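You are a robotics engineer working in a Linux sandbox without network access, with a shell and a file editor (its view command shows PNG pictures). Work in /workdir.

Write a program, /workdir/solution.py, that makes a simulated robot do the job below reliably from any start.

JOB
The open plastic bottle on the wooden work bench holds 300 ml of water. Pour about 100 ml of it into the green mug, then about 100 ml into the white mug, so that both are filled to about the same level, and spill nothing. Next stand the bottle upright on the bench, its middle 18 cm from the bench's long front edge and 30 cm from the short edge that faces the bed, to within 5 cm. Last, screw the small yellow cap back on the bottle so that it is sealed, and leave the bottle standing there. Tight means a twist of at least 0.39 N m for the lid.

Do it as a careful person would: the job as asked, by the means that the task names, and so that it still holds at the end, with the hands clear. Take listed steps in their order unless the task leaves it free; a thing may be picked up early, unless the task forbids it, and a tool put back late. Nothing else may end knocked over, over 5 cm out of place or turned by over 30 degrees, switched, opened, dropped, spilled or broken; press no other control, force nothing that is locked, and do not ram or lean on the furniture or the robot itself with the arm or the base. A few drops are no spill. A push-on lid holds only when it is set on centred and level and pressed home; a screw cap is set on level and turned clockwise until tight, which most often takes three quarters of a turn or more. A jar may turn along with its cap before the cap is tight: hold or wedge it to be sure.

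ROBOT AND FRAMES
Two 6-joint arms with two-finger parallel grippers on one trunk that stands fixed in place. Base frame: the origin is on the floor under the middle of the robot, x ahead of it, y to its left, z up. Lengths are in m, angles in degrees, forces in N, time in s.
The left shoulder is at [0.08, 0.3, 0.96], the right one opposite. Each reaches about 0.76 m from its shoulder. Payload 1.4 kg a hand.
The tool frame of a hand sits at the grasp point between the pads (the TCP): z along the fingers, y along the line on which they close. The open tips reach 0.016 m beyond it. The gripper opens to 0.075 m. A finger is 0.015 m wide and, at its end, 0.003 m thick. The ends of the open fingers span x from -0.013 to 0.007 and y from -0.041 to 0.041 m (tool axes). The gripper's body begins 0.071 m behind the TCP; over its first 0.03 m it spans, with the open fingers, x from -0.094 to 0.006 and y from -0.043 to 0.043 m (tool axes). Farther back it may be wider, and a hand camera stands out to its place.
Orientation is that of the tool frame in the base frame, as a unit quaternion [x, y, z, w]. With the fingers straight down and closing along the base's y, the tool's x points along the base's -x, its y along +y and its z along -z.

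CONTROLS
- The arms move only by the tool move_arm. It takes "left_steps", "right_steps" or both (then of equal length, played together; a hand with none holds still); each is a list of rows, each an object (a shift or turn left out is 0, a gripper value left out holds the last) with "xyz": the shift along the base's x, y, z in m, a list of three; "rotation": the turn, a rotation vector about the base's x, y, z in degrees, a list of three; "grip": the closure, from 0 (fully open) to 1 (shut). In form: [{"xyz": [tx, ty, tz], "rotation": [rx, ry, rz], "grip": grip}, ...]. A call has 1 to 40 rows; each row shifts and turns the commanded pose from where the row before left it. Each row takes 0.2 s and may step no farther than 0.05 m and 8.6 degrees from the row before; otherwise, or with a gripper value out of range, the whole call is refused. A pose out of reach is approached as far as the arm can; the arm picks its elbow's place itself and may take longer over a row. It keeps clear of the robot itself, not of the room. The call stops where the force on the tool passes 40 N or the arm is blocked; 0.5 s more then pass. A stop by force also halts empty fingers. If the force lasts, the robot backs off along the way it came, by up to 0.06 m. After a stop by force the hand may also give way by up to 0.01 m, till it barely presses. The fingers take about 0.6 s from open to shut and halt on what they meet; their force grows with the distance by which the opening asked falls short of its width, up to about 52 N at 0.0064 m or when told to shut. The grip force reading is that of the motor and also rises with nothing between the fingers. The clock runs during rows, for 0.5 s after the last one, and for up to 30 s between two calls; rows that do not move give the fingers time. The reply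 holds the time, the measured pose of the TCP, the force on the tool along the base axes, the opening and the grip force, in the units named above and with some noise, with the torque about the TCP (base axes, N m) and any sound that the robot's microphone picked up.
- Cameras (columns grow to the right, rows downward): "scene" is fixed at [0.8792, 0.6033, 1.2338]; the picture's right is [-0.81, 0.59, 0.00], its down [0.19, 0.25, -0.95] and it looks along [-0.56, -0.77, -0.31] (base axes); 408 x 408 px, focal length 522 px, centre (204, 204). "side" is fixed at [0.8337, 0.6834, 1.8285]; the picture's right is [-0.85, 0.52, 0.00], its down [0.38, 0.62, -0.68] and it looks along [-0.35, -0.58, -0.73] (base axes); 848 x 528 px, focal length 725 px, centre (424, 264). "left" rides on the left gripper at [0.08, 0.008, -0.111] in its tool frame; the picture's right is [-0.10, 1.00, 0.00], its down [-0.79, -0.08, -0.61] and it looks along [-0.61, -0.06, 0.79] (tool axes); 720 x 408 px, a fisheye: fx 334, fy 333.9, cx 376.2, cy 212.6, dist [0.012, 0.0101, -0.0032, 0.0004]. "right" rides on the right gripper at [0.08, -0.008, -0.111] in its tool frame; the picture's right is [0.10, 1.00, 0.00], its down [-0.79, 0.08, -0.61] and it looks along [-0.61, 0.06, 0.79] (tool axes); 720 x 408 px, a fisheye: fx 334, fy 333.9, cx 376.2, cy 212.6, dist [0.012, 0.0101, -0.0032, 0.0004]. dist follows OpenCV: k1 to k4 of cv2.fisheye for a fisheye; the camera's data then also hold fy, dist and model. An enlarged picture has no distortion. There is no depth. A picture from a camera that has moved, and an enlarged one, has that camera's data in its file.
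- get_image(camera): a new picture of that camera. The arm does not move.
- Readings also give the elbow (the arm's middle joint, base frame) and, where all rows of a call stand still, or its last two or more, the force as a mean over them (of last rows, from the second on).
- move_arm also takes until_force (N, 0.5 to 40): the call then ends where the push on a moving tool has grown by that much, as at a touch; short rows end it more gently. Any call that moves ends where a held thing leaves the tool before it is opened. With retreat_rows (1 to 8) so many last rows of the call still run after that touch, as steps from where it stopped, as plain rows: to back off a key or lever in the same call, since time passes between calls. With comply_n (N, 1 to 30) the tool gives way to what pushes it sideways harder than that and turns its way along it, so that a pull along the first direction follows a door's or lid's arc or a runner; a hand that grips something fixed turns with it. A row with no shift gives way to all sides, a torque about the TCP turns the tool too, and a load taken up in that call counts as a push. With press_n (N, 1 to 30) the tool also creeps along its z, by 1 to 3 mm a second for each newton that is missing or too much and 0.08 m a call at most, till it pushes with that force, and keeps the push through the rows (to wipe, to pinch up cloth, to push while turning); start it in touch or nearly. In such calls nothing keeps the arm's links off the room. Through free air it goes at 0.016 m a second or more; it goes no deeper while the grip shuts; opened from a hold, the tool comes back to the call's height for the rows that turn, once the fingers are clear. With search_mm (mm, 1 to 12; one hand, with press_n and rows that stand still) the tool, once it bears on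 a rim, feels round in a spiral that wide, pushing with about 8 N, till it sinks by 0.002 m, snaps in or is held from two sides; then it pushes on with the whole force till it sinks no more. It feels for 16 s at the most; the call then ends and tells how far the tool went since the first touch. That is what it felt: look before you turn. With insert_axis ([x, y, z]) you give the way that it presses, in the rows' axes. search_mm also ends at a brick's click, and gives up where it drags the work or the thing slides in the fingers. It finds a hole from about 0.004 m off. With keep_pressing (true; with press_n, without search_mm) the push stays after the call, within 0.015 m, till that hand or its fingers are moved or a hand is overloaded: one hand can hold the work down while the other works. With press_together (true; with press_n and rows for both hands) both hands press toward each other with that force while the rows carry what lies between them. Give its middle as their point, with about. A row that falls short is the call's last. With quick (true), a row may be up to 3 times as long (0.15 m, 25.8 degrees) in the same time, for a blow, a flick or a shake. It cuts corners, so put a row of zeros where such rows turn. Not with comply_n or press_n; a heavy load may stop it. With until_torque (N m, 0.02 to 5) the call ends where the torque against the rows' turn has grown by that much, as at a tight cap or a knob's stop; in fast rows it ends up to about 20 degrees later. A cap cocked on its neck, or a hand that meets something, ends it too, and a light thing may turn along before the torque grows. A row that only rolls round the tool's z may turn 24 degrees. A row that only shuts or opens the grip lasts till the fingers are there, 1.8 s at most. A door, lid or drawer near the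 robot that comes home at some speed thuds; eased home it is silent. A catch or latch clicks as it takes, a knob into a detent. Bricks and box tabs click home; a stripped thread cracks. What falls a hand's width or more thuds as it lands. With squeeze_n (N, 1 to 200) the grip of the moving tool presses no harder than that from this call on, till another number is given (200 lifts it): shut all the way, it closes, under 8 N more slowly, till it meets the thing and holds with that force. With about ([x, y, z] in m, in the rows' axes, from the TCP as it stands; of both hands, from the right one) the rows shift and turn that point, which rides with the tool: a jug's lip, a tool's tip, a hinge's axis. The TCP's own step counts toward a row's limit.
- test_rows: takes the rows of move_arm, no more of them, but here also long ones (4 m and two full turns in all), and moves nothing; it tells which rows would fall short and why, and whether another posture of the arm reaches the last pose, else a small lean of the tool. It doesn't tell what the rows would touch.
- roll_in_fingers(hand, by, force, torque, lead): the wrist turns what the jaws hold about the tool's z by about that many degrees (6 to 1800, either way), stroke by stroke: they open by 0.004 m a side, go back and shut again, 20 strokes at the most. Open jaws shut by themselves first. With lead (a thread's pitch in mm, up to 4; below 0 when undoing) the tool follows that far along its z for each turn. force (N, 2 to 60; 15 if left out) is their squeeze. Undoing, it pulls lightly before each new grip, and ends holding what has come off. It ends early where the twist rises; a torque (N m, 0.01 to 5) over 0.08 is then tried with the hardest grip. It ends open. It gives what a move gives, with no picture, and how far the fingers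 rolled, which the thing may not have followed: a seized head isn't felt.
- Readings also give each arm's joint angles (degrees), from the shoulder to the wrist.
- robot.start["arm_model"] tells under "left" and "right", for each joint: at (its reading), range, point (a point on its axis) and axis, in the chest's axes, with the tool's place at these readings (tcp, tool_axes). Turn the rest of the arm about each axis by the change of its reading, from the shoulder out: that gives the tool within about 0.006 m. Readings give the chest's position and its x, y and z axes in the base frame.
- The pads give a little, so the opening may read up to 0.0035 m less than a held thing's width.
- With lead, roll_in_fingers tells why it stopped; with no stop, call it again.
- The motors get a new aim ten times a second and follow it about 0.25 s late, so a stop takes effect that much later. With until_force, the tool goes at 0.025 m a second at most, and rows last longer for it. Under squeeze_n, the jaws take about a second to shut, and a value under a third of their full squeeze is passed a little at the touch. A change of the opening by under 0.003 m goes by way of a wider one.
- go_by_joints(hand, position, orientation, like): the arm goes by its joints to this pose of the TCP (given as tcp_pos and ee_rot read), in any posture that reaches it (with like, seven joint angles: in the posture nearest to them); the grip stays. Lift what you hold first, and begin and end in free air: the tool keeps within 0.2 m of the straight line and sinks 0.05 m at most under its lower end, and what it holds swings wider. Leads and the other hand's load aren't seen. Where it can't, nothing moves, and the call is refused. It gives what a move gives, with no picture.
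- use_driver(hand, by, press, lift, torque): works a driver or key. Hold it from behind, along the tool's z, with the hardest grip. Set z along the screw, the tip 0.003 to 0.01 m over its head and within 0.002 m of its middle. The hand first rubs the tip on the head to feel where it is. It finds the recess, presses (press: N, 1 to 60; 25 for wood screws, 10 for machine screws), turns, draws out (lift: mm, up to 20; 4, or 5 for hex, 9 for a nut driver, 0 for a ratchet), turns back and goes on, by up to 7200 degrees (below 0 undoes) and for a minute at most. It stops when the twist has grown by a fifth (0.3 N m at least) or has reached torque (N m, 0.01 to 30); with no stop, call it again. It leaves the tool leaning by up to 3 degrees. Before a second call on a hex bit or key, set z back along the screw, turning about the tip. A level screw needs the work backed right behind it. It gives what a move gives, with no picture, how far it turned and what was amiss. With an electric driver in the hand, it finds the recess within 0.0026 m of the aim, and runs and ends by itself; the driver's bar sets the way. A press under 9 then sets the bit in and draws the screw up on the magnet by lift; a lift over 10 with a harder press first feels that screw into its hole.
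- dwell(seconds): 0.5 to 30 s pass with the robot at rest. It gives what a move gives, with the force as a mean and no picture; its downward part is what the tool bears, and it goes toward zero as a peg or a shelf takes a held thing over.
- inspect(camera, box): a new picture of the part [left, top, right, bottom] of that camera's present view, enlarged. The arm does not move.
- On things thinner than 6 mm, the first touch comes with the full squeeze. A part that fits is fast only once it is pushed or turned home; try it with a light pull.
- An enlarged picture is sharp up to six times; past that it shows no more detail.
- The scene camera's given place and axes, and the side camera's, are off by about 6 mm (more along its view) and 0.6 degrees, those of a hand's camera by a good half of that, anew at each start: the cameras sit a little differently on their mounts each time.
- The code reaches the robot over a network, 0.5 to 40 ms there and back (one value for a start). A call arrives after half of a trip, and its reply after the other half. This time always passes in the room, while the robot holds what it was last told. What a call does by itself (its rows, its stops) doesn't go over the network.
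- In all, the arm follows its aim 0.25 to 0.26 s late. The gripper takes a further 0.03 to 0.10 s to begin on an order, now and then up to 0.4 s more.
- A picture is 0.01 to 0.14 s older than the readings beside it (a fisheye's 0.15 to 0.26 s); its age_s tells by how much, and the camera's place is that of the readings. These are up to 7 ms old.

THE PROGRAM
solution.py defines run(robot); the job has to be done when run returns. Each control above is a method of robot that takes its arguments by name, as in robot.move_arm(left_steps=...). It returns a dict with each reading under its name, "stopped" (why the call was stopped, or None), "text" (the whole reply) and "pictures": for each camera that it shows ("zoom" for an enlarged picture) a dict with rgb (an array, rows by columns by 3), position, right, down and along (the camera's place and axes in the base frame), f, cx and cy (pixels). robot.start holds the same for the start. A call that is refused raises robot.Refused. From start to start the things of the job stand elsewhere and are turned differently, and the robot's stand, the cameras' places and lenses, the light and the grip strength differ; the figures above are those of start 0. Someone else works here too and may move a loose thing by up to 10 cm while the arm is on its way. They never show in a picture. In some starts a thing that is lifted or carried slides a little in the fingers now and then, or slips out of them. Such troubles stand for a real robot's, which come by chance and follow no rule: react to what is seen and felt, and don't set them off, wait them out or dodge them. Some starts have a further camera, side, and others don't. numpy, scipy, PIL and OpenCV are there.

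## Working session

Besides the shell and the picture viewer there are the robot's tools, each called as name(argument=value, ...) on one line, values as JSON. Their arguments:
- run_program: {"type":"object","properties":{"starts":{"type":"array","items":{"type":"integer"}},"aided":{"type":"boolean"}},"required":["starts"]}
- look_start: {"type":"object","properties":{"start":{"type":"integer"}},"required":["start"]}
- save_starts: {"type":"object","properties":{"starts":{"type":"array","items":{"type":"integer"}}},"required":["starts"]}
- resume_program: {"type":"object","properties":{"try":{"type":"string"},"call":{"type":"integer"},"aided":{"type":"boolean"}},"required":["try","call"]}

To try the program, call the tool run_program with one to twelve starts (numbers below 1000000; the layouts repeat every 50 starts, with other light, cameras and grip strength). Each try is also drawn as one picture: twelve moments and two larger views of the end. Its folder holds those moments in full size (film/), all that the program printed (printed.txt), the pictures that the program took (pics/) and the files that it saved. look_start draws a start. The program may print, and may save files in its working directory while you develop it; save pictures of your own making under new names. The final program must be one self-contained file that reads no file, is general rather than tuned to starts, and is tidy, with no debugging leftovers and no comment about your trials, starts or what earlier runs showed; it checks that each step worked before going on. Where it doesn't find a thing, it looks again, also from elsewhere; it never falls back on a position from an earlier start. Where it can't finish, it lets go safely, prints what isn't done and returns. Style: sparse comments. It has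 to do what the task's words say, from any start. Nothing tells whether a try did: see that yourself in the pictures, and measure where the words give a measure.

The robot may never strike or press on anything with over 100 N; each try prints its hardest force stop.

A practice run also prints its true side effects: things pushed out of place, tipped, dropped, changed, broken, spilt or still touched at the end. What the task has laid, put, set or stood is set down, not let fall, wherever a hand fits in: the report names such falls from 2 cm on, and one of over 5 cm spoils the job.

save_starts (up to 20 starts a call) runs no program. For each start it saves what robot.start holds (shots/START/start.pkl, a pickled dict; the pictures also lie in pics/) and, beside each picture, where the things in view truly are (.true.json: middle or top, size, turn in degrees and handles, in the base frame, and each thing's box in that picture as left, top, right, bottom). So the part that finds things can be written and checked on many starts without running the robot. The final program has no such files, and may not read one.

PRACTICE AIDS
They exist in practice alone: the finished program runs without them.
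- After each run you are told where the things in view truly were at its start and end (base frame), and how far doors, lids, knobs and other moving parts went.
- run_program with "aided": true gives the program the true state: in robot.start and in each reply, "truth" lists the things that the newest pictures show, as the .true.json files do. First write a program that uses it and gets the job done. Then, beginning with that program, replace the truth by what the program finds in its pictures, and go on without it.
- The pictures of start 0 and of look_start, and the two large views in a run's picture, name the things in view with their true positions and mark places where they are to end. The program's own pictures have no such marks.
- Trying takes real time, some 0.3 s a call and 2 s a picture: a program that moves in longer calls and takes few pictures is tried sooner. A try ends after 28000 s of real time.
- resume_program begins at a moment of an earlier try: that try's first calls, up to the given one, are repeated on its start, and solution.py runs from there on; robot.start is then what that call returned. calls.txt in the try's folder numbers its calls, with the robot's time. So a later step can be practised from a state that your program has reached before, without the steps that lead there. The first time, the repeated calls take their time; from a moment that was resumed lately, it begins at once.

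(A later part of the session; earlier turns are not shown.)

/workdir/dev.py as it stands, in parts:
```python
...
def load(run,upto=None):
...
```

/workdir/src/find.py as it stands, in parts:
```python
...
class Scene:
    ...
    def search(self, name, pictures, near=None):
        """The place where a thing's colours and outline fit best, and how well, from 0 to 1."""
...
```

```bash
cd /workdir; python3 - <<'E'
import pickle,numpy as np
L=pickle.load(open('runs/022_start45/log.pkl','rb'))
import re
for k,(n,kw,o) in enumerate(L):
    t=o.get('text','')
    if 'sound' in t.lower() or 'crack' in t.lower() or 'thud' in t.lower(): print(k,n,[l for l in t.split('\n') if re.search('sound|crack|thud|heard',l)])
print(L[100][2].keys())
print(L[100][2]['text'])
prev=None
for k,(n,kw,o) in enumerate(L):
    if n=='move_arm':
        cur=(o['left_grip_width'],round(o['left_grasp_force']))
        print(k,o['time'],cur,o['left_ft_force'],o['right_ft_force'],[ (x.get('broken'),) for x in o['truth'] if x['name']=='water bottle']) if 75<k<130 else 0
print([x for x in L[-1][2]['truth']])
E
```

```text
90 move_arm ['heard: crack']
dict_keys(['stopped', 'text', 'time', 'left_tcp_pos', 'left_ee_rot', 'left_ft_force', 'left_wrist_torque', 'left_grip_width', 'left_grasp_force', 'left_joint angles', 'left_elbow', 'right_tcp_pos', 'right_ee_rot', 'right_ft_force', 'right_wrist_torque', 'right_grip_width', 'right_grasp_force', 'right_joint angles', 'right_elbow', "right joints allow a turn about the tool's z of", 'chest position', 'chest axes', 'truth', 'pictures', 'notes'])
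time: 120.5
left_tcp_pos: [0.4273, -0.0406, 0.8143]
left_ee_rot: [0.28, 0.808, -0.156, 0.495]
left_ft_force: [-2.9, 2.4, 3.3]
left_wrist_torque: [0.13, 0.04, 0.04]
left_grip_width: 0.054
left_grasp_force: 53.8
left_joint angles: [45.2, 35.2, 0.0, 125.6, -43.1, 97.6, 2.4]
left_elbow: [0.181, 0.1779, 1.176]
right_tcp_pos: [0.5789, -0.0304, 0.8874]
right_ee_rot: [-0.514, 0.759, 0.226, 0.331]
right_ft_force: [-11.7, -3.7, -1.6]
right_wrist_torque: [0.04, 0.0, -0.04]
right_grip_width: 0.0551
right_grasp_force: 0.0
right_joint angles: [20.8, 51.1, 0.0, 60.2, 32.7, 57.2, -36.5]
right_elbow: [0.271, -0.2201, 1.1259]
right joints allow a turn about the tool's z of: [160.0, -80.0]
chest position: [-0.0001, 0.0, 0.9599]
chest axes: [[1.0, 0.0, 0.0], [0.0, 1.0, 0.0], [0.0, 0.0, 1.0]]
76 100.3 (0.0748, 0) [2.0, -0.1, 3.6] [-0.1, 1.1, 0.8] [(None,)]
79 102.0 (0.0748, 0) [1.6, -0.6, 2.7] [0.0, 0.1, 0.0] [(None,)]
82 103.9 (0.0748, 0) [0.4, 0.7, 2.9] [0.2, 0.9, -0.4] [(None,)]
86 106.4 (0.0748, 0) [-2.0, 1.2, 2.8] [-0.1, 1.0, -0.3] [(None,)]
88 108.8 (0.0748, 0) [-2.8, 1.1, 1.9] [-0.5, 1.2, -0.2] [(None,)]
89 109.6 (0.0748, 0) [-2.7, 1.7, 2.5] [0.3, 0.8, 0.3] [(None,)]
90 111.2 (0.054, 54) [-3.1, 2.2, 3.3] [0.1, 0.8, 0.5] [(None,)]
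91 112.4 (0.054, 54) [-2.4, 1.5, 2.3] [-0.4, 1.7, -0.7] [(None,)]
92 114.8 (0.054, 54) [-2.4, 2.2, 2.9] [-2.5, -0.7, -1.3] [(None,)]
94 116.3 (0.054, 54) [-2.5, 1.6, 3.6] [-9.6, -3.4, -3.0] [(None,)]
96 117.7 (0.054, 54) [-1.6, 0.7, 2.9] [-4.2, -1.6, -0.8] [(None,)]
98 119.0 (0.054, 54) [-1.9, 0.8, 2.6] [-8.0, -2.5, -1.3] [(None,)]
100 120.5 (0.054, 54) [-2.9, 2.4, 3.3] [-11.7, -3.7, -1.6] [(None,)]
102 121.9 (0.054, 53) [-1.5, 1.3, 3.3] [-13.2, -5.0, 0.9] [(None,)]
105 124.5 (0.054, 54) [-1.7, 1.2, 3.0] [-2.7, -1.4, 0.6] [(None,)]
106 125.3 (0.054, 54) [-2.2, 0.5, 3.5] [-3.9, -2.4, 1.2] [(None,)]
108 126.1 (0.054, 54) [-1.9, 1.2, 2.8] [-3.1, -1.5, 1.8] [(None,)]
109 126.8 (0.054, 54) [-1.9, 1.3, 2.2] [-13.4, -5.0, 2.5] [(None,)]
110 127.5 (0.054, 54) [-2.6, 1.1, 3.4] [0.2, -0.7, 0.0] [(None,)]
111 128.3 (0.054, 54) [-2.4, 0.6, 2.1] [6.9, 3.1, -0.3] [(None,)]
112 129.0 (0.054, 54) [-2.4, 1.5, 2.6] [7.9, 3.5, 0.5] [(None,)]
113 129.8 (0.054, 53) [-1.6, 2.2, 2.2] [-3.5, -1.5, 0.9] [(None,)]
114 130.5 (0.054, 53) [-2.4, 1.4, 3.1] [-1.3, -0.3, -0.2] [(None,)]
115 132.2 (0.054, 53) [-2.0, 2.2, 2.8] [6.6, 3.1, -0.9] [(None,)]
116 133.6 (0.054, 54) [-1.7, 0.9, 2.0] [12.7, 5.4, -2.2] [(None,)]
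117 134.3 (0.054, 54) [-1.6, 1.5, 2.1] [-1.5, 0.6, -1.9] [(None,)]
118 138.2 (0.054, 53) [-1.4, 1.6, 3.1] [6.1, 1.6, 2.6] [(None,)]
120 140.0 (0.054, 54) [-1.5, 1.7, 2.5] [-0.6, -0.4, 2.1] [(None,)]
121 140.8 (0.054, 53) [-1.7, 0.8, 2.5] [-0.7, -0.2, 1.8] [(None,)]
123 142.0 (0.054, 54) [-1.2, 1.0, 2.7] [0.9, 0.4, 1.7] [(None,)]
124 142.7 (0.054, 54) [-1.5, 0.6, 2.3] [0.3, 0.2, 3.1] [(None,)]
125 143.4 (0.054, 53) [-2.0, 1.1, 1.9] [-1.9, -1.4, -1.5] [(None,)]
126 144.3 (0.054, 53) [-1.6, 0.0, 1.8] [4.6, 1.1, 1.2] [(None,)]
127 145.0 (0.054, 54) [-2.1, 1.3, 2.1] [-0.9, -0.4, -2.3] [(None,)]
128 145.8 (0.054, 53) [-1.7, 1.2, 2.0] [-1.5, -1.1, -3.2] [(None,)]
129 146.5 (0.054, 54) [-1.4, 1.0, 2.5] [-0.1, 0.2, -2.6] [(None,)]
[{'name': 'water bottle', 'centre': [0.415, -0.051, 0.866], 'size': [0.064, 0.064, 0.213], 'yaw': 161.0, 'tilt': 0, 'foot_top_z': [0.76, 0.973]}, {'name': 'mug', 'centre': [0.467, 0.086, 0.807], 'size': [0.116, 0.078, 0.095], 'yaw': 103.0, 'tilt': 0, 'foot_top_z': [0.76, 0.855], 'handles': [[0.455, 0.139, 0.815]]}, {'name': 'mug', 'centre': [0.365, -0.253, 0.807], 'size': [0.116, 0.078, 0.095], 'yaw': -90.0, 'tilt': 0, 'foot_top_z': [0.76, 0.855], 'handles': [[0.365, -0.307, 0.815]]}, {'name': 'front of the bench', 'top': [0.36, 0.4, 0.76], 'size': [1.4, 0.24], 'yaw': -90.0}, {'name': 'lid', 'centre': [0.415, -0.051, 0.97], 'size': [0.032, 0.032, 0.013], 'yaw': -3.0, 'tilt': 0, 'foot_top_z': [0.964, 0.977]}]
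```

View /workdir/runs/022_start45/film.png

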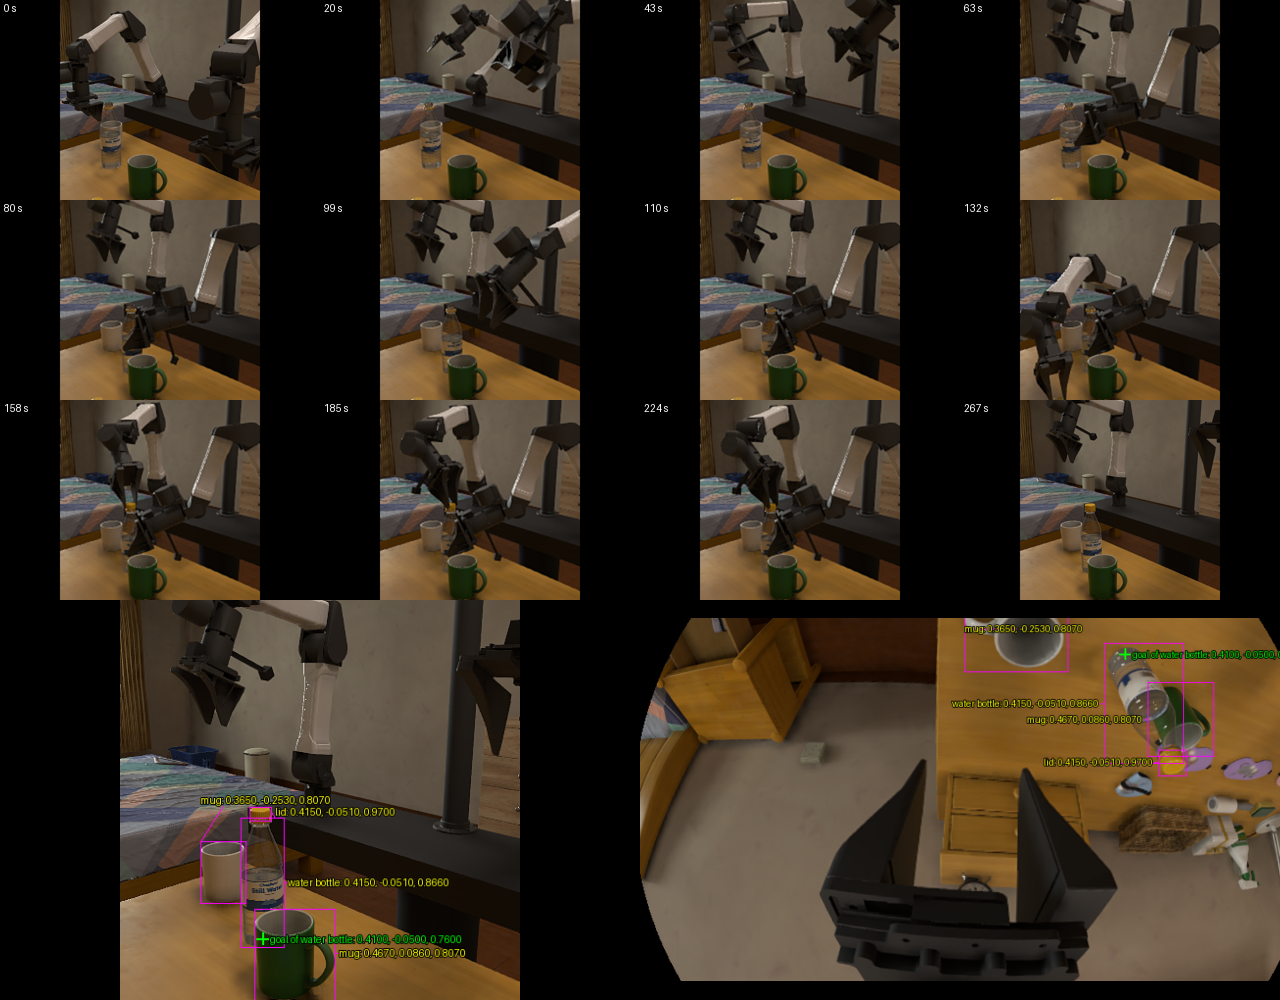

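```bash
cd /workdir; python3 - <<'E'
import pickle,numpy as np,glob,re
for f in sorted(glob.glob('runs/*/log.pkl')):
    L=pickle.load(open(f,'rb'))
    for k,(n,kw,o) in enumerate(L):
        t=o.get('text','')
        h=[l for l in t.split('\n') if 'heard' in l]
        if n=='move_arm' and 'squeeze_n' in kw or h:
            s='left' if 'left_steps' in kw else 'right'
            if h or o[s+'_grip_width']>0.045:
                q=o[s+'_ee_rot'];from scipy.spatial.transform import Rotation as R
                z=R.from_quat(q).as_matrix()[:,2]
                b=[x for x in o.get('truth',[]) if x['name']=='water bottle']
                loc=R.from_quat(q).as_matrix().T@(np.r_[b[0]['centre'][:2],o[s+'_tcp_pos'][2]]-o[s+'_tcp_pos']) if b else None
                nt=o.get('notes',{}).get('tool',{}).get(s)
                ex=''
                if nt is not None and b:
                    ex=(round(nt[2,3]-0.76,3), round(np.degrees(-np.arcsin(nt[2,2]))), (nt[:3,:3].T@(np.r_[b[0]['centre'][:2],nt[2,3]]-nt[:3,3])).round(4))
                print(f[5:-8],k,kw.get('squeeze_n'),s,o[s+'_grip_width'],o[s+'_grasp_force'],ex,h)
E
```

```text
009_start10 40 25 right 0.0586 20.7 (np.float64(0.092), 16, array([ 0.003 ,  0.0028, -0.0106])) []
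012_start0 35 25 right 0.0597 23.8 (np.float64(0.092), 16, array([ 0.003 ,  0.0003, -0.0106])) []
013_start0 35 25 right 0.0605 23.4 (np.float64(0.092), 16, array([ 0.0025,  0.0002, -0.0089])) []
013_start0 47 200 right 0.0587 52.1 (np.float64(0.092), 16, array([ 0.0026,  0.0005, -0.0093])) []
014_start0 42 25 right 0.0597 23.7 (np.float64(0.093), 16, array([ 0.0032,  0.0003, -0.0112])) []
014_start0 64 200 right 0.0583 52.5 (np.float64(0.105), 14, array([ 0.0027,  0.0003, -0.0108])) []
015_start0 42 25 right 0.0597 24.0 (np.float64(0.092), 16, array([ 0.003 ,  0.    , -0.0106])) []
015_start0 57 200 right 0.0583 51.8 (np.float64(0.092), 16, array([ 0.0026,  0.0002, -0.0093])) []
020_start0 58 35 right 0.0592 29.7 (np.float64(0.092), 16, array([ 0.003 ,  0.0001, -0.0105])) []
020_start0 98 35 right 0.058 29.6 (np.float64(0.091), 16, array([ 0.0031,  0.0011, -0.0105])) []
021_start0 59 35 right 0.0595 30.5 (np.float64(0.092), 16, array([ 0.0027, -0.0001, -0.0094])) []
021_start0 410 200 right 0.0575 51.5 (np.float64(0.071), 23, array([ 0.0014, -0.0001, -0.0033])) []
021_start34 52 35 right 0.0577 33.1 (np.float64(0.092), 16, array([ 0.0026, -0.0005, -0.0092])) []
021_start34 402 200 right 0.0581 59.8 (np.float64(0.072), 23, array([ 0.001 , -0.0008, -0.0023])) []
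021_start34 445 200 right 0.0577 59.4 (np.float64(0.073), 23, array([ 0.0018, -0.0017, -0.0043])) []
022_start11 50 45 left 0.0577 45.4 (np.float64(0.092), 16, array([ 0.0025,  0.0011, -0.0087])) []
022_start11 96 200 left 0.0578 50.7 (np.float64(0.071), 23, array([ 0.0007,  0.0008, -0.0016])) []
022_start11 156 200 left 0.0578 50.2 (np.float64(0.072), 23, array([ 0.0012,  0.0006, -0.0028])) []
022_start11 213 200 left 0.0578 50.8 (np.float64(0.071), 23, array([ 0.0008,  0.0018, -0.0018])) []
022_start11 263 200 left 0.0577 50.4 (np.float64(0.073), 23, array([ 0.0015,  0.001 , -0.0036])) []
022_start16 47 45 left 0.0583 43.8 (np.float64(0.092), 16, array([ 0.0022, -0.0001, -0.0074])) []
022_start16 89 200 left 0.0592 49.0 (np.float64(0.071), 23, array([ 0.0004,  0.0002, -0.001 ])) []
022_start2 50 45 left 0.059 40.1 (np.float64(0.091), 16, array([ 0.0015,  0.0026, -0.005 ])) []
022_start2 202 200 left 0.0569 47.3 (np.float64(0.072), 23, array([-0.0002,  0.0019,  0.0004])) []
022_start21 47 45 left 0.058 43.5 (np.float64(0.092), 16, array([ 0.003 ,  0.0016, -0.0103])) []
022_start21 134 200 right 0.0585 48.0 (np.float64(0.072), 23, array([ 0.0001,  0.0031, -0.0003])) []
022_start29 54 45 left 0.0585 48.1 (np.float64(0.093), 16, array([ 0.0026, -0.0013, -0.0091])) []
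022_start29 96 200 right 0.0578 49.8 (np.float64(0.072), 23, array([ 0.0022,  0.0021, -0.0053])) []
022_start29 144 200 right 0.0578 49.2 (np.float64(0.072), 23, array([ 0.0021,  0.0017, -0.0049])) []
022_start29 189 200 right 0.0578 49.3 (np.float64(0.071), 23, array([ 0.0011,  0.0018, -0.0025])) []
022_start30 51 45 left 0.0584 36.6 (np.float64(0.091), 16, array([ 0.0027,  0.0021, -0.0094])) []
022_start30 91 200 right 0.0564 54.4 (np.float64(0.07), 23, array([-0.0006, -0.0011,  0.0013])) []
022_start38 47 45 left 0.058 38.6 (np.float64(0.092), 16, array([ 0.0025, -0.    , -0.0087])) []
022_start38 92 200 right 0.057 49.5 (np.float64(0.071), 23, array([ 0.0007,  0.0009, -0.0017])) []
022_start45 51 45 left 0.0589 36.9 (np.float64(0.091), 16, array([ 0.0022,  0.0017, -0.0078])) []
022_start45 90 200 left 0.054 54.1 (np.float64(0.072), 23, array([-0.0002,  0.0033,  0.0004])) ['heard: crack']
```

```bash
cd /workdir; grep -il "crack" runs/*/*.txt; head -5 runs/022_start45/calls.txt | cut -c1-200; grep -l "0\.0536" runs/*/*.txt; ls runs; for r in runs/00[4-9]* runs/01[01]*; do echo $r; grep -n "squeeze\|grip" $r/printed.txt | head -5; done
```

```text
1 2.6 s move_arm
2 6.0 s move_arm
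3 6.0 s get_image
4 6.1 s get_image
5 10.1 s move_arm
runs/008_start10/printed.txt
runs/022_start45/say.txt
004_start4
004_start5
005_start0
005_start7
005_start9
006_start2
006_start21
006_start23
006_start30
006_start37
006_start48
007_start10
008_start10
009_start10
010_start6
011_start34
012_start0
013_start0
014_start0
015_start0
016_start0
017_start0
017_start10
018_start0
019_start0
020_start0
021_start0
021_start34
022_start11
022_start16
022_start2
022_start21
022_start29
022_start30
022_start38
022_start45
runs/004_start4
1:dict_keys(['stopped', 'text', 'time', 'left_tcp_pos', 'left_ee_rot', 'left_ft_force', 'left_wrist_torque', 'left_grip_width', 'left_grasp_force', 'left_joint angles', 'left_elbow', 'right_tcp_pos', 'right_ee_rot', 'right_ft_force', 'right_wrist_torque', 'right_grip_width', 'right_grasp_force', 'right_joint angles', 'right_elbow', 'chest position', 'chest axes', 'truth', 'pictures', 'arm_model'])
14:left_grip_width: 0.075
22:right_grip_width: 0.075
29:chest axes: [[1.0, 0.0, 0.0], [0.0, 1.0, 0.0], [0.0, 0.0, 1.0]] dict_keys([]) dict_keys(['stopped', 'text', 'time', 'left_tcp_pos', 'left_ee_rot', 'left_ft_force', 'left_wrist_torque', 'left_grip_width', 'left_grasp_force', 'left_joint angles', 'left_elbow', 'right_tcp_pos', 'right_ee_rot', 'right_ft_force', 'right_wrist_torque', 'right_grip_width', 'right_grasp_force', 'right_joint angles', 'right_elbow', "left joints allow a turn about the tool's z of", "right joints allow a turn about the tool's z of", 'chest position', 'chest axes', 'truth', 'pictures'])
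runs/004_start5
1:dict_keys(['stopped', 'text', 'time', 'left_tcp_pos', 'left_ee_rot', 'left_ft_force', 'left_wrist_torque', 'left_grip_width', 'left_grasp_force', 'left_joint angles', 'left_elbow', 'right_tcp_pos', 'right_ee_rot', 'right_ft_force', 'right_wrist_torque', 'right_grip_width', 'right_grasp_force', 'right_joint angles', 'right_elbow', 'chest position', 'chest axes', 'truth', 'pictures', 'arm_model'])
14:left_grip_width: 0.075
22:right_grip_width: 0.075
29:chest axes: [[1.0, 0.0, 0.0], [0.0, 1.0, 0.0], [0.0, 0.0, 1.0]] dict_keys([]) dict_keys(['stopped', 'text', 'time', 'left_tcp_pos', 'left_ee_rot', 'left_ft_force', 'left_wrist_torque', 'left_grip_width', 'left_grasp_force', 'left_joint angles', 'left_elbow', 'right_tcp_pos', 'right_ee_rot', 'right_ft_force', 'right_wrist_torque', 'right_grip_width', 'right_grasp_force', 'right_joint angles', 'right_elbow', "left joints allow a turn about the tool's z of", "right joints allow a turn about the tool's z of", 'chest position', 'chest axes', 'truth', 'pictures'])
runs/005_start0
runs/005_start7
runs/005_start9
runs/006_start2
runs/006_start21
runs/006_start23
runs/006_start30
runs/006_start37
runs/006_start48
runs/007_start10
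runs/008_start10
9:left_grip_width: 0.0536
26:    self.move(arm, self.route(arm, goal)[1:] or [goal], grip=grip)
runs/009_start10
19:dict_keys(['stopped', 'text', 'time', 'left_tcp_pos', 'left_ee_rot', 'left_ft_force', 'left_mean force', 'left_wrist_torque', 'left_grip_width', 'left_grasp_force', 'left_joint angles', 'left_elbow', 'right_tcp_pos', 'right_ee_rot', 'right_ft_force', 'right_mean force', 'right_wrist_torque', 'right_grip_width', 'right_grasp_force', 'right_joint angles', 'right_elbow', 'chest position', 'chest axes', 'truth', 'pictures'])
runs/010_start6
runs/011_start34
12:    T=PL.bottle_grips(a,S.place['bottle'])[0];pre=backed_off(T,0.075,0.02)
```

```bash
cd /workdir; grep -B3 -A1 TROUBLE runs/022_start2/say.txt | cut -c1-180 | head -40; grep -B3 TROUBLE runs/022_start11/say.txt runs/022_start29/say.txt -h | cut -c1-180; cat src/find.py
```

```text
  review 80 2 (0.41, 3) (0.53, 1) (0.53, 1) (0.49, 2)
  review 83 2 (0.59, 2) (0.54, 1) (0.6, 1) (0.44, 2)
  sight label [0.4136 0.0516 0.76  ] [0.4135 0.0534 0.7617] 0.2031 1.0
TROUBLE 84 105.2 the bottle does not show where it was
  review 89 2 (0.75, 3) (0.74, 1) (0.64, 1) (0.87, 0)
--
  review 99 2 (0.46, 3) (0.53, 1) (0.51, 2) (0.48, 2)
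  review 102 2 (0.56, 3) (0.5, 1) (0.59, 2) (0.43, 2)
  sight label [0.4142 0.0522 0.76  ] [0.4119 0.0528 0.7607] 0.25 1.0
TROUBLE 103 126.2 the bottle does not show where it was
  review 108 2 (0.75, 2) (0.72, 1) (0.63, 1) (0.87, 1)
--
  review 118 2 (0.46, 2) (0.53, 1) (0.51, 1) (0.48, 2)
  review 121 2 (0.59, 2) (0.52, 1) (0.59, 1) (0.44, 2)
  sight label [0.4137 0.0518 0.76  ] [0.4128 0.053  0.7617] 0.2031 1.0
TROUBLE 122 146.2 the bottle does not show where it was
  review 127 2 (0.75, 3) (0.72, 2) (0.63, 0) (0.85, 2)
--
  review 137 2 (0.47, 3) (0.53, 1) (0.51, 1) (0.49, 3)
  review 140 2 (0.58, 3) (0.55, 1) (0.59, 1) (0.44, 3)
  sight label [0.4135 0.052  0.76  ] [0.4125 0.0526 0.7613] 0.2812 1.0
TROUBLE 141 166.4 the bottle does not show where it was
  review 146 2 (0.74, 2) (0.71, 1) (0.64, 1) (0.82, 2)
--
  review 156 2 (0.46, 3) (0.54, 1) (0.51, 2) (0.49, 2)
  review 159 2 (0.58, 3) (0.5, 1) (0.58, 2) (0.44, 3)
  sight label [0.414  0.0515 0.76  ] [0.4124 0.0524 0.7607] 0.25 1.0
TROUBLE 160 186.8 the bottle does not show where it was
  review 165 2 (0.74, 1) (0.74, 1) (0.63, 0) (0.85, 2)
--
  review 175 2 (0.46, 3) (0.53, 0) (0.51, 1) (0.49, 3)
  review 178 2 (0.58, 3) (0.5, 0) (0.59, 1) (0.44, 3)
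  sight label [0.4137 0.0517 0.76  ] [0.4127 0.0531 0.7613] 0.25 1.0
TROUBLE 179 206.8 the bottle does not show where it was
  review 184 2 (0.74, 3) (0.72, 2) (0.63, 1) (0.85, 2)
  review 110 1 (0.61, 2) (0.0, 0) (0.38, 153) (0.47, 4)
  sight cap [ 0.6376 -0.0221  0.76  ] [ 0.6434 -0.0166  0.7577] 0.975 1.0
  sight cap [ 0.6431 -0.0191  0.7587] [ 0.6402 -0.0145  0.764 ] 0.275 1.0
TROUBLE 119 133.3 the cap does not show where it was
--
  review 170 1 (0.61, 4) (0.0, 0) (0.35, 153) (0.61, 10)
  sight cap [ 0.6365 -0.0236  0.76  ] [ 0.6436 -0.0162  0.7579] 0.975 1.0
  sight cap [ 0.6431 -0.0194  0.7591] [ 0.6407 -0.016   0.7599] 0.1875 1.0
TROUBLE 179 195.7 the cap does not show where it was
--
  review 225 1 (0.67, 5) (0.0, 0) (0.31, 177) (0.82, 17)
  review 227 1 (0.62, 5) (0.0, 0) (0.33, 164) (0.58, 10)
  sight cap [ 0.6317 -0.0256  0.76  ] [ 0.631  -0.023   0.7611] 0.1625 1.0
TROUBLE 228 246.0 the cap does not show where it was
--
  review 108 1 (0.23, 97) (0.37, 153) (0.33, 111) (0.56, 13)
  sight cap [0.6869 0.0294 0.76  ] [0.6906 0.0306 0.7606] 0.8 1.0
  sight cap [0.6904 0.0309 0.7607] [0.6975 0.0324 0.7606] 0.1125 1.0
TROUBLE 117 131.3 the cap does not show where it was
--
  review 152 1 (0.19, 51) (0.31, 79) (0.33, 154) (0.79, 5)
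  review 154 1 (0.23, 160) (0.31, 142) (0.51, 149) (0.77, 8)
  review 156 1 (0.2, 96) (0.38, 152) (0.31, 110) (0.68, 19)
TROUBLE 156 178.5 the cap does not show where it was


BENCH_Z = 0.76
GOAL = (0.18, 0.30)
MUGS = ("green mug", "white mug")
THINGS = (*MUGS, "bottle", "cap")
WOOD, GREEN, PALE, YELLOW = np.eye(4)
MUG_RADIUS, MUG_HEIGHT = 0.039, 0.095
BOTTLE_RADIUS, BOTTLE_HEIGHT = 0.032, 0.213
CAP_RADIUS, CAP_HEIGHT = 0.016, 0.013
FINGERTIPS = np.array([[0.006, 0.039, 0.0155], [0.006, -0.039, 0.0155]])
# How far a thing's pose may differ from what is expected: turn and shift.
STANDING = np.array([0.003, 0.003, 0.001, 0.03, 0.03, 0.001])
NEARBY = np.array([0.003, 0.003, 0.001, 0.006, 0.006, 0.004])
FOUND = 0.42


def greener(inner, outer):
    return (outer - inner)[..., 0] / 0.12


def paler(inner, outer):
    return (inner - outer) @ [-2.5, 5.0, 0.0]


def yellower(inner, outer):
    return (outer - inner)[..., 1] / 0.2


def bluer(inner, outer):
    return (inner - outer) @ [-4.0, 4.0, -1.0]


def unlike(inner, outer):
    return np.linalg.norm(inner - outer, axis=-1) / 0.15


def woodier(inner, outer):
    return (colour_classes(inner) - colour_classes(outer)) @ WOOD / 0.45


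# Profiles as (radius, height) corners, and how each stands out from what lies behind it.
MUG_PROFILE = [(0.0368, 0.0015), (0.0378, 0.0025), (0.0396, 0.093), (0.039, 0.0944), (0.0376, 0.095)]
LOOKS = {"green mug": (MUG_PROFILE, greener),
         "white mug": (MUG_PROFILE, paler),
         "label": ([(0.032, 0.062), (0.032, 0.111)], paler),
         "ring": ([(0.0156, 0.1965), (0.0156, 0.2005)], yellower),
         "cap": ([(0.0158, 0.0), (0.0156, 0.0108), (0.0142, 0.0125)], yellower)}


def circle_points(radius, height, turn):
    return np.stack(np.broadcast_arrays(radius * np.cos(turn), radius * np.sin(turn), height), -1)


def outline(profile, T, eye, count=48):
    """Silhouette of a convex solid of revolution: points and outward normals."""
    turn = np.linspace(0, 2 * math.pi, 72, endpoint=False)
    points = apply(T, np.concatenate([circle_points(r, z, turn) for r, z in profile]))
    ahead = unit(points.mean(0) - eye)
    across = unit(np.cross(ahead, T[:3, 2] + 1e-3))
    flat = (points - eye) @ np.c_[across, np.cross(ahead, across)] / ((points - eye) @ ahead)[:, None]
    hull = cv2.convexHull(flat.astype(np.float32), returnPoints=False).ravel()
    hull = np.r_[hull, hull[0]]
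    run = np.r_[0, np.cumsum(np.linalg.norm(np.diff(flat[hull], axis=0), axis=1))]
    at = np.interp((np.arange(count) + 0.5) / count * run[-1], run, np.arange(len(run)))
    a, b = points[hull[at.astype(int)]], points[hull[at.astype(int) + 1]]
    edge = a + (b - a) * (at % 1)[:, None]
    return edge, unit(np.cross(b - a, edge - eye))


def band_contours(profile, T, eye, contrasts):
    """The near side of a band round the bottle: its lower edge, its upper edge and its two ends."""
    (radius, low), (_, high) = profile
    local = apply(inverse(T), eye)
    facing, half = math.atan2(local[1], local[0]), math.acos(min(radius / math.hypot(*local[:2]), 0.9))
    parts = []
    for height, sense in ((low, -1), (high, 1)):
        arc = apply(T, circle_points(radius, height, facing + np.linspace(-0.85, 0.85, 24) * half))
        parts.append((arc, sense * unit(np.cross(np.gradient(arc, axis=0), arc - eye))))
    ends = circle_points(radius, np.linspace(low, high, 12)[2:-2, None], facing + np.array([-half, half])).reshape(-1, 3)
    parts.append((apply(T, ends), unit(ends * [1, 1, 0]) @ T[:3, :3].T))
    return [(*part, contrast) for part, contrast in zip(parts, contrasts)]


def contours(name, T, picture):
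    """Edges that a thing should show, each as points, outward normals and a contrast."""
    if name == "bottle":
        return contours("label", T, picture) + contours("ring", T, picture)
    profile, contrast = LOOKS[name]
    if name in ("label", "ring") and picture.dist is None:
        return band_contours(profile, T, picture.eye, [bluer, bluer, unlike] if name == "label" else [yellower] * 3)
    pixels = profile[0][0] / picture.pixel_size(apply(T, profile[0][1] * UP))
    return [(*outline(profile, T, picture.eye, int(np.clip(1.5 * pixels, 16, 80))), contrast)]


def fit_pose(name, T, picture, spread, slack):
    """Pull a thing's outline onto a picture's edges.

    Returns its pose, the share of the outline that fits, and the share that is in view.
    """
    expected = T
    for reach in slack * np.array([1, 1, 0.5, 0.5, 0.25, 0.25, 0, 0]):
        H, g = np.diag(spread ** -2), pose_difference(expected, T) * spread ** -2
        results = []
        for points, normals, contrast in contours(name, T, picture):
            offset, weight, seen, fits = picture.match(points, normals, contrast, reach)
            weight = weight / (2 + 600 * reach)
            J = np.c_[np.cross(points - T[:3, 3], normals), normals] * weight[:, None]
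            H, g = H + J.T @ J, g + J.T @ (offset * weight)
            results.append([fits, seen])
        T = shifted(T, np.linalg.solve(H, g))
    return (T, *np.concatenate(results, axis=1).mean(1))


def standing(xy):
    return pose(np.eye(3), [xy[0], xy[1], BENCH_Z])


def probes(name):
    """Colour tests round a standing thing: toward the camera, sideways, height, class weights."""
    if name == "cap":
        around = ((0.04, 0), (-0.04, 0), (0, 0.028), (0, -0.028))
        return [(0, 0, 0.011, 4 * YELLOW)] + [(near, side, 0.007, -YELLOW) for near, side in around]
    if name == "bottle":
        tests = [(0.018, s * 0.025, z, PALE) for s in (-1, 1) for z in (0.07, 0.1)]
        tests += [(0, s * 0.04, z, -0.5 * PALE) for s in (-1, 1) for z in (0.07, 0.1)]
        return tests + [(-0.02, 0, 0.108, PALE), (0.03, 0, 0.07, PALE), (0, 0, 0.185, -PALE), (0.032, 0, 0.045, -PALE)]
    wall = GREEN if name == "green mug" else PALE
    tests = [(0.03, s * 0.025, z, wall) for s in (-1, 1) for z in (0.02, 0.045, 0.075)]
    tests += [(0, s * 0.052, z, -wall) for s in (-1, 1) for z in (0.03, 0.07)]
    return tests + [(-0.015, 0, 0.095, 2 * PALE), (-0.045, 0, 0.108, -2 * PALE), (0.055, 0, 0, -2 * wall)]


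def likeness(name, pictures, places):
    tests = probes(name)
    near, side, height = np.array([test[:3] for test in tests]).T
    weights = np.array([test[3] for test in tests])
    total, count = 0.0, 0.0
    for picture in pictures:
        toward = unit(picture.eye[:2] - places)[:, None]
        xy = places[:, None] + near[:, None] * toward + side[:, None] * (toward[..., ::-1] * [-1, 1])
        colours, seen = picture.colours_at(np.dstack([xy, BENCH_Z + height + 0 * xy[..., 0]]))
        total = total + seen * (colours * weights).sum(2)
        count = count + seen
    return (total / (count + 0.1 * len(pictures))).sum(1) / weights.max(1).clip(0).sum()


def grid(xs, ys, step):
    return np.stack(np.meshgrid(np.arange(*xs, step), np.arange(*ys, step)), -1).reshape(-1, 2)


def fingertip_bearings(pictures):
    """Directions from a hand's camera to its two fingertips, which stay dark while the background changes."""
    lens = pictures[0]
    red = np.percentile([picture.smooth[..., 0] for picture in pictures], 70, axis=0).astype(np.float32)
    window = np.dstack(np.meshgrid(*[np.arange(-26, 26, 0.2)] * 2))
    tips = []
    for uv in lens.project(apply(lens.tool, FINGERTIPS)):
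        patch = sample(red, uv + window)
        blobs = ndimage.label(patch < (np.percentile(patch, 2) + np.median(patch)) / 2)[0]
        finger = window[blobs == 1 + np.bincount(blobs[-1], minlength=2)[1:].argmax()]
        top = finger[:, 1].min()
        tips.append(uv + [finger[finger[:, 1] < top + 1.5, 0].mean(), top])
    return lens.bearings(tips)


class Scene:
    """The bench and the things that stand on it, as the hand cameras' pictures show them."""

    def __init__(self, arms):
        self.arms = arms
        self.yaw = 0.0
        self.edges = None
        self.place = {}
        self.handle = {}
        self.scores = {}  #DEV

    def on_bench(self, front, end):
        """Point of the bench top at these distances from the front edge and from the end by the bed."""
        local = np.stack(np.broadcast_arrays(self.edges[0] + front, self.edges[1] + end, BENCH_Z), -1)
        return local @ rot_z(self.yaw).T

    @property
    def goal(self):
        return self.on_bench(*GOAL)[:2]

    def learn_wood(self, pictures):
        spots = box_corners(np.arange(0.4, 0.7, 0.02), np.arange(-0.2, 0.4, 0.02), [BENCH_Z])
        for arm in self.arms.values():
            views = [(picture, picture.project(spots)) for picture in pictures if picture.arm is arm]
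            arm.wood = np.median(np.concatenate([sample(p.smooth, uv)[p.shows(uv)] for p, uv in views]), axis=0)

    def find_yaw(self, pictures):
        normals = np.concatenate([p.lines[0] @ p.T[:3, :3].T for p in pictures])
        lengths = np.concatenate([p.lines[2] for p in pictures]) * (np.abs(normals[:, 2]) > 0.15)
        self.yaw = np.angle(lengths ** 2 @ np.exp(4j * np.arctan2(normals[:, 1], normals[:, 0]))) / 4

    def find_edges(self, pictures):
        """Find the bench's front edge and its right end, the one that faces the bed."""
        axes = rot_z(self.yaw)
        edges, scores = [], []
        for k, across in enumerate((np.arange(0.12, 0.5, 0.004), np.arange(-0.6, -0.1, 0.004))):
            along = np.arange(edges[0] + 0.02, edges[0] + 0.3, 0.01) if k else np.arange(-0.2, 0.5, 0.01)
            points = across[:, None, None] * axes[:, k] + along[:, None] * axes[:, 1 - k] + BENCH_Z * UP
            total, count = 0.0, 0.0
            for picture in pictures:
                colours, seen = picture.colours_at(points)
                seen = seen[4:] & seen[:-4] & (across[2:-2, None] < picture.eye @ axes[:, k])
                total = total + ((colours[4:] - colours[:-4]) @ WOOD * seen).sum(1)
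                count = count + seen.sum(1)
            score = ndimage.uniform_filter1d(total / (count + 15), 3)
            edges.append(across[2 + score.argmax()])
            scores.append(score.max())
        self.edges = np.array(edges) if min(scores) > 0.2 else None

    def measure(self, name, xy, pictures, slack=0.012):
        """Where a thing stands near xy and how well its outline fits there, from 0 to 1."""
        fits = [fit_pose(name, standing(xy), picture, STANDING, slack) for picture in pictures]
        places, good, shown = (np.array(part) for part in zip(*[(T[:2, 3], *shares) for T, *shares in fits]))
        weights = good ** 4 + 1e-9
        return weights @ places / weights.sum(), good.sum() / (shown.sum() + 0.2)

    def search(self, name, pictures, near=None):
        """The place where a thing's colours and outline fit best, and how well, from 0 to 1."""
        places = self.on_bench(*grid((0.01, 0.56), (0.01, 0.9), 0.008).T)[:, :2]
        if near is not None:
            places = places[np.linalg.norm(places - near, axis=1) < 0.16]
        for other, xy in self.place.items():
            if other != name and "cap" not in (name, other):
                places = places[np.linalg.norm(places - xy, axis=1) > 0.06]
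        scores = likeness(name, pictures, places)
        best = (None, 0.0)
        for _ in range(6):
            peak = places[scores.argmax()]
            scores[np.linalg.norm(places - peak, axis=1) < 0.04] = -1
            around = peak + grid((-0.012, 0.013), (-0.012, 0.013), 0.002)
            fine = likeness(name, pictures, around)
            if fine.max() > max(0.15, best[1] ** 2):
                xy, share = self.measure(name, around[fine >= fine.max() - 0.03].mean(0), pictures)
                best = max(best, (xy, math.sqrt(fine.max() * share)), key=lambda found: found[1])
        return best

    def locate(self, name, pictures, anywhere=False):
        """Where the pictures show a thing that was found before, or None."""
        xy, share = self.measure(name, self.place[name], pictures)
        score = math.sqrt(max(likeness(name, pictures, xy[None])[0], 0) * share)
        if score < 0.55:
            elsewhere, better = self.search(name, pictures, None if anywhere else self.place[name])
            if better > score + 0.1:
                xy, score = elsewhere, better
        self.scores[name] = (round(score, 2), round(1000 * float(np.linalg.norm(xy - self.place[name]))))  #DEV
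        return xy if score > (FOUND if np.linalg.norm(xy - self.place[name]) < 0.009 else 0.55) else None

    def find_handle(self, name, pictures):
        turn = np.radians(np.arange(0, 360, 5))
        points = circle_points(np.array([0.06, 0.07, 0.071, 0.06]), [0.079, 0.066, 0.05, 0.03], turn[:, None])
        total, count = 0.0, 2.0
        for picture in pictures:
            colours, seen = picture.colours_at(apply(standing(self.place[name]), points))
            total = total + (colours @ (GREEN if name == "green mug" else PALE) * seen).sum(1)
            count = count + seen.sum(1)
        self.handle[name] = turn[ndimage.uniform_filter1d(total / count, 3, mode="wrap").argmax()]

    def line_terms(self, picture, slack):
        """Furniture edges run along the bench's sides or upright: misfits and their derivatives."""
        normal, along, length = picture.lines
        normal, along = normal @ picture.T[:3, :3].T, along @ picture.T[:3, :3].T
        axes = rot_z(self.yaw)
        lever = np.maximum(np.abs(along @ axes), 0.2)
        best = (np.abs(normal @ axes) / lever).argmin(1)
        lever, axes = lever[np.arange(len(best)), best], axes.T[best]
        misfit = (normal * axes).sum(1) / lever
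        noise = np.hypot(0.002, 0.35 / length)
        weight = 1 / noise / (1 + (misfit / np.maximum(2 * noise, slack)) ** 2)
        return misfit * weight, np.cross(normal, axes) * (weight / lever)[:, None]

    def landmarks(self, picture):
        for name, xy in self.place.items():
            for part in contours(name, standing(xy), picture):
                yield (name, *part)
        for k in range(2 * (self.edges is not None)):
            inward, along = rot_z(self.yaw).T[[k, 1 - k]]
            run = np.arange(0.02, (0.9, 0.42)[k], 0.015)
            points = self.on_bench(run * k, run * (1 - k))
            if picture.eye @ inward > self.edges[k] + 0.01:
                yield k, points, unit(np.cross(points - picture.eye, along)) * (2 * k - 1), woodier

    def calibrate(self, pictures, slacks):
        """Fit the arms' models, the pictures' poses, the bench and the things' places all together."""
        sizes = {**dict.fromkeys(pictures, 6), **dict.fromkeys(self.place, 2), "yaw": 1, 0: 1, 1: 1,
                 **dict.fromkeys(self.arms.values(), len(MODEL_PRIOR))}
        ends = np.cumsum(list(sizes.values()))
        slots = {key: np.arange(end - size, end) for (key, size), end in zip(sizes.items(), ends)}
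        tie = 1 / np.repeat([math.radians(0.05), 0.0004], 3)
        tips = {arm: fingertip_bearings([p for p in pictures if p.arm is arm]) for arm in self.arms.values()}

        def add(misfit, slopes):
            index = np.concatenate([slots[key] for key in slopes])
            J = np.column_stack(list(slopes.values()))
            H[np.ix_(index, index)] += J.T @ J
            g[index] += J.T @ misfit

        for slack in slacks:
            H, g = 100.0 * np.eye(ends[-1]), np.zeros(ends[-1])
            for arm in self.arms.values():
                add(arm.prior @ arm.model, {arm: arm.prior})
                for tip, bearing in zip(apply(inverse(arm.mount), FINGERTIPS), tips[arm]):
                    across = (np.eye(3) - np.outer(bearing, bearing)) / 0.0003
                    add(across @ tip, {arm: np.c_[np.zeros((3, 6)), np.cross(across, tip), -across, np.zeros((3, 3))]})
            for picture in pictures:
                expected, slope = picture.arm.camera(picture)
                add(tie * pose_difference(picture.T, expected), {picture: np.diag(tie), picture.arm: -slope * tie[:, None]})
                misfit, slope = self.line_terms(picture, 2 * slack)
                add(misfit, {picture: np.c_[slope, 0 * slope], "yaw": -slope[:, 2]})
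                for key, points, normals, contrast in self.landmarks(picture):
                    offset, weight = picture.match(points, normals, contrast, slack)[:2]
                    push = normals * weight[:, None]
                    slopes = {picture: np.c_[np.cross(points - picture.eye, push), push]}
                    if key in self.place:
                        slopes[key] = -push[:, :2]
                    else:
                        slopes.update({key: -push @ rot_z(self.yaw)[:, key], "yaw": np.cross(push, points)[:, 2]})
                    add(offset * weight, slopes)
            step = -np.linalg.solve(H, g)
            self.yaw += step[slots["yaw"]][0]
            for picture in pictures:
                picture.T = shifted(picture.T, step[slots[picture]])
            for name in self.place:
                self.place[name] = self.place[name] + step[slots[name]]
            for arm in self.arms.values():
                arm.model += step[slots[arm]]
            if self.edges is not None:
                self.edges += step[np.r_[slots[0], slots[1]]]
```

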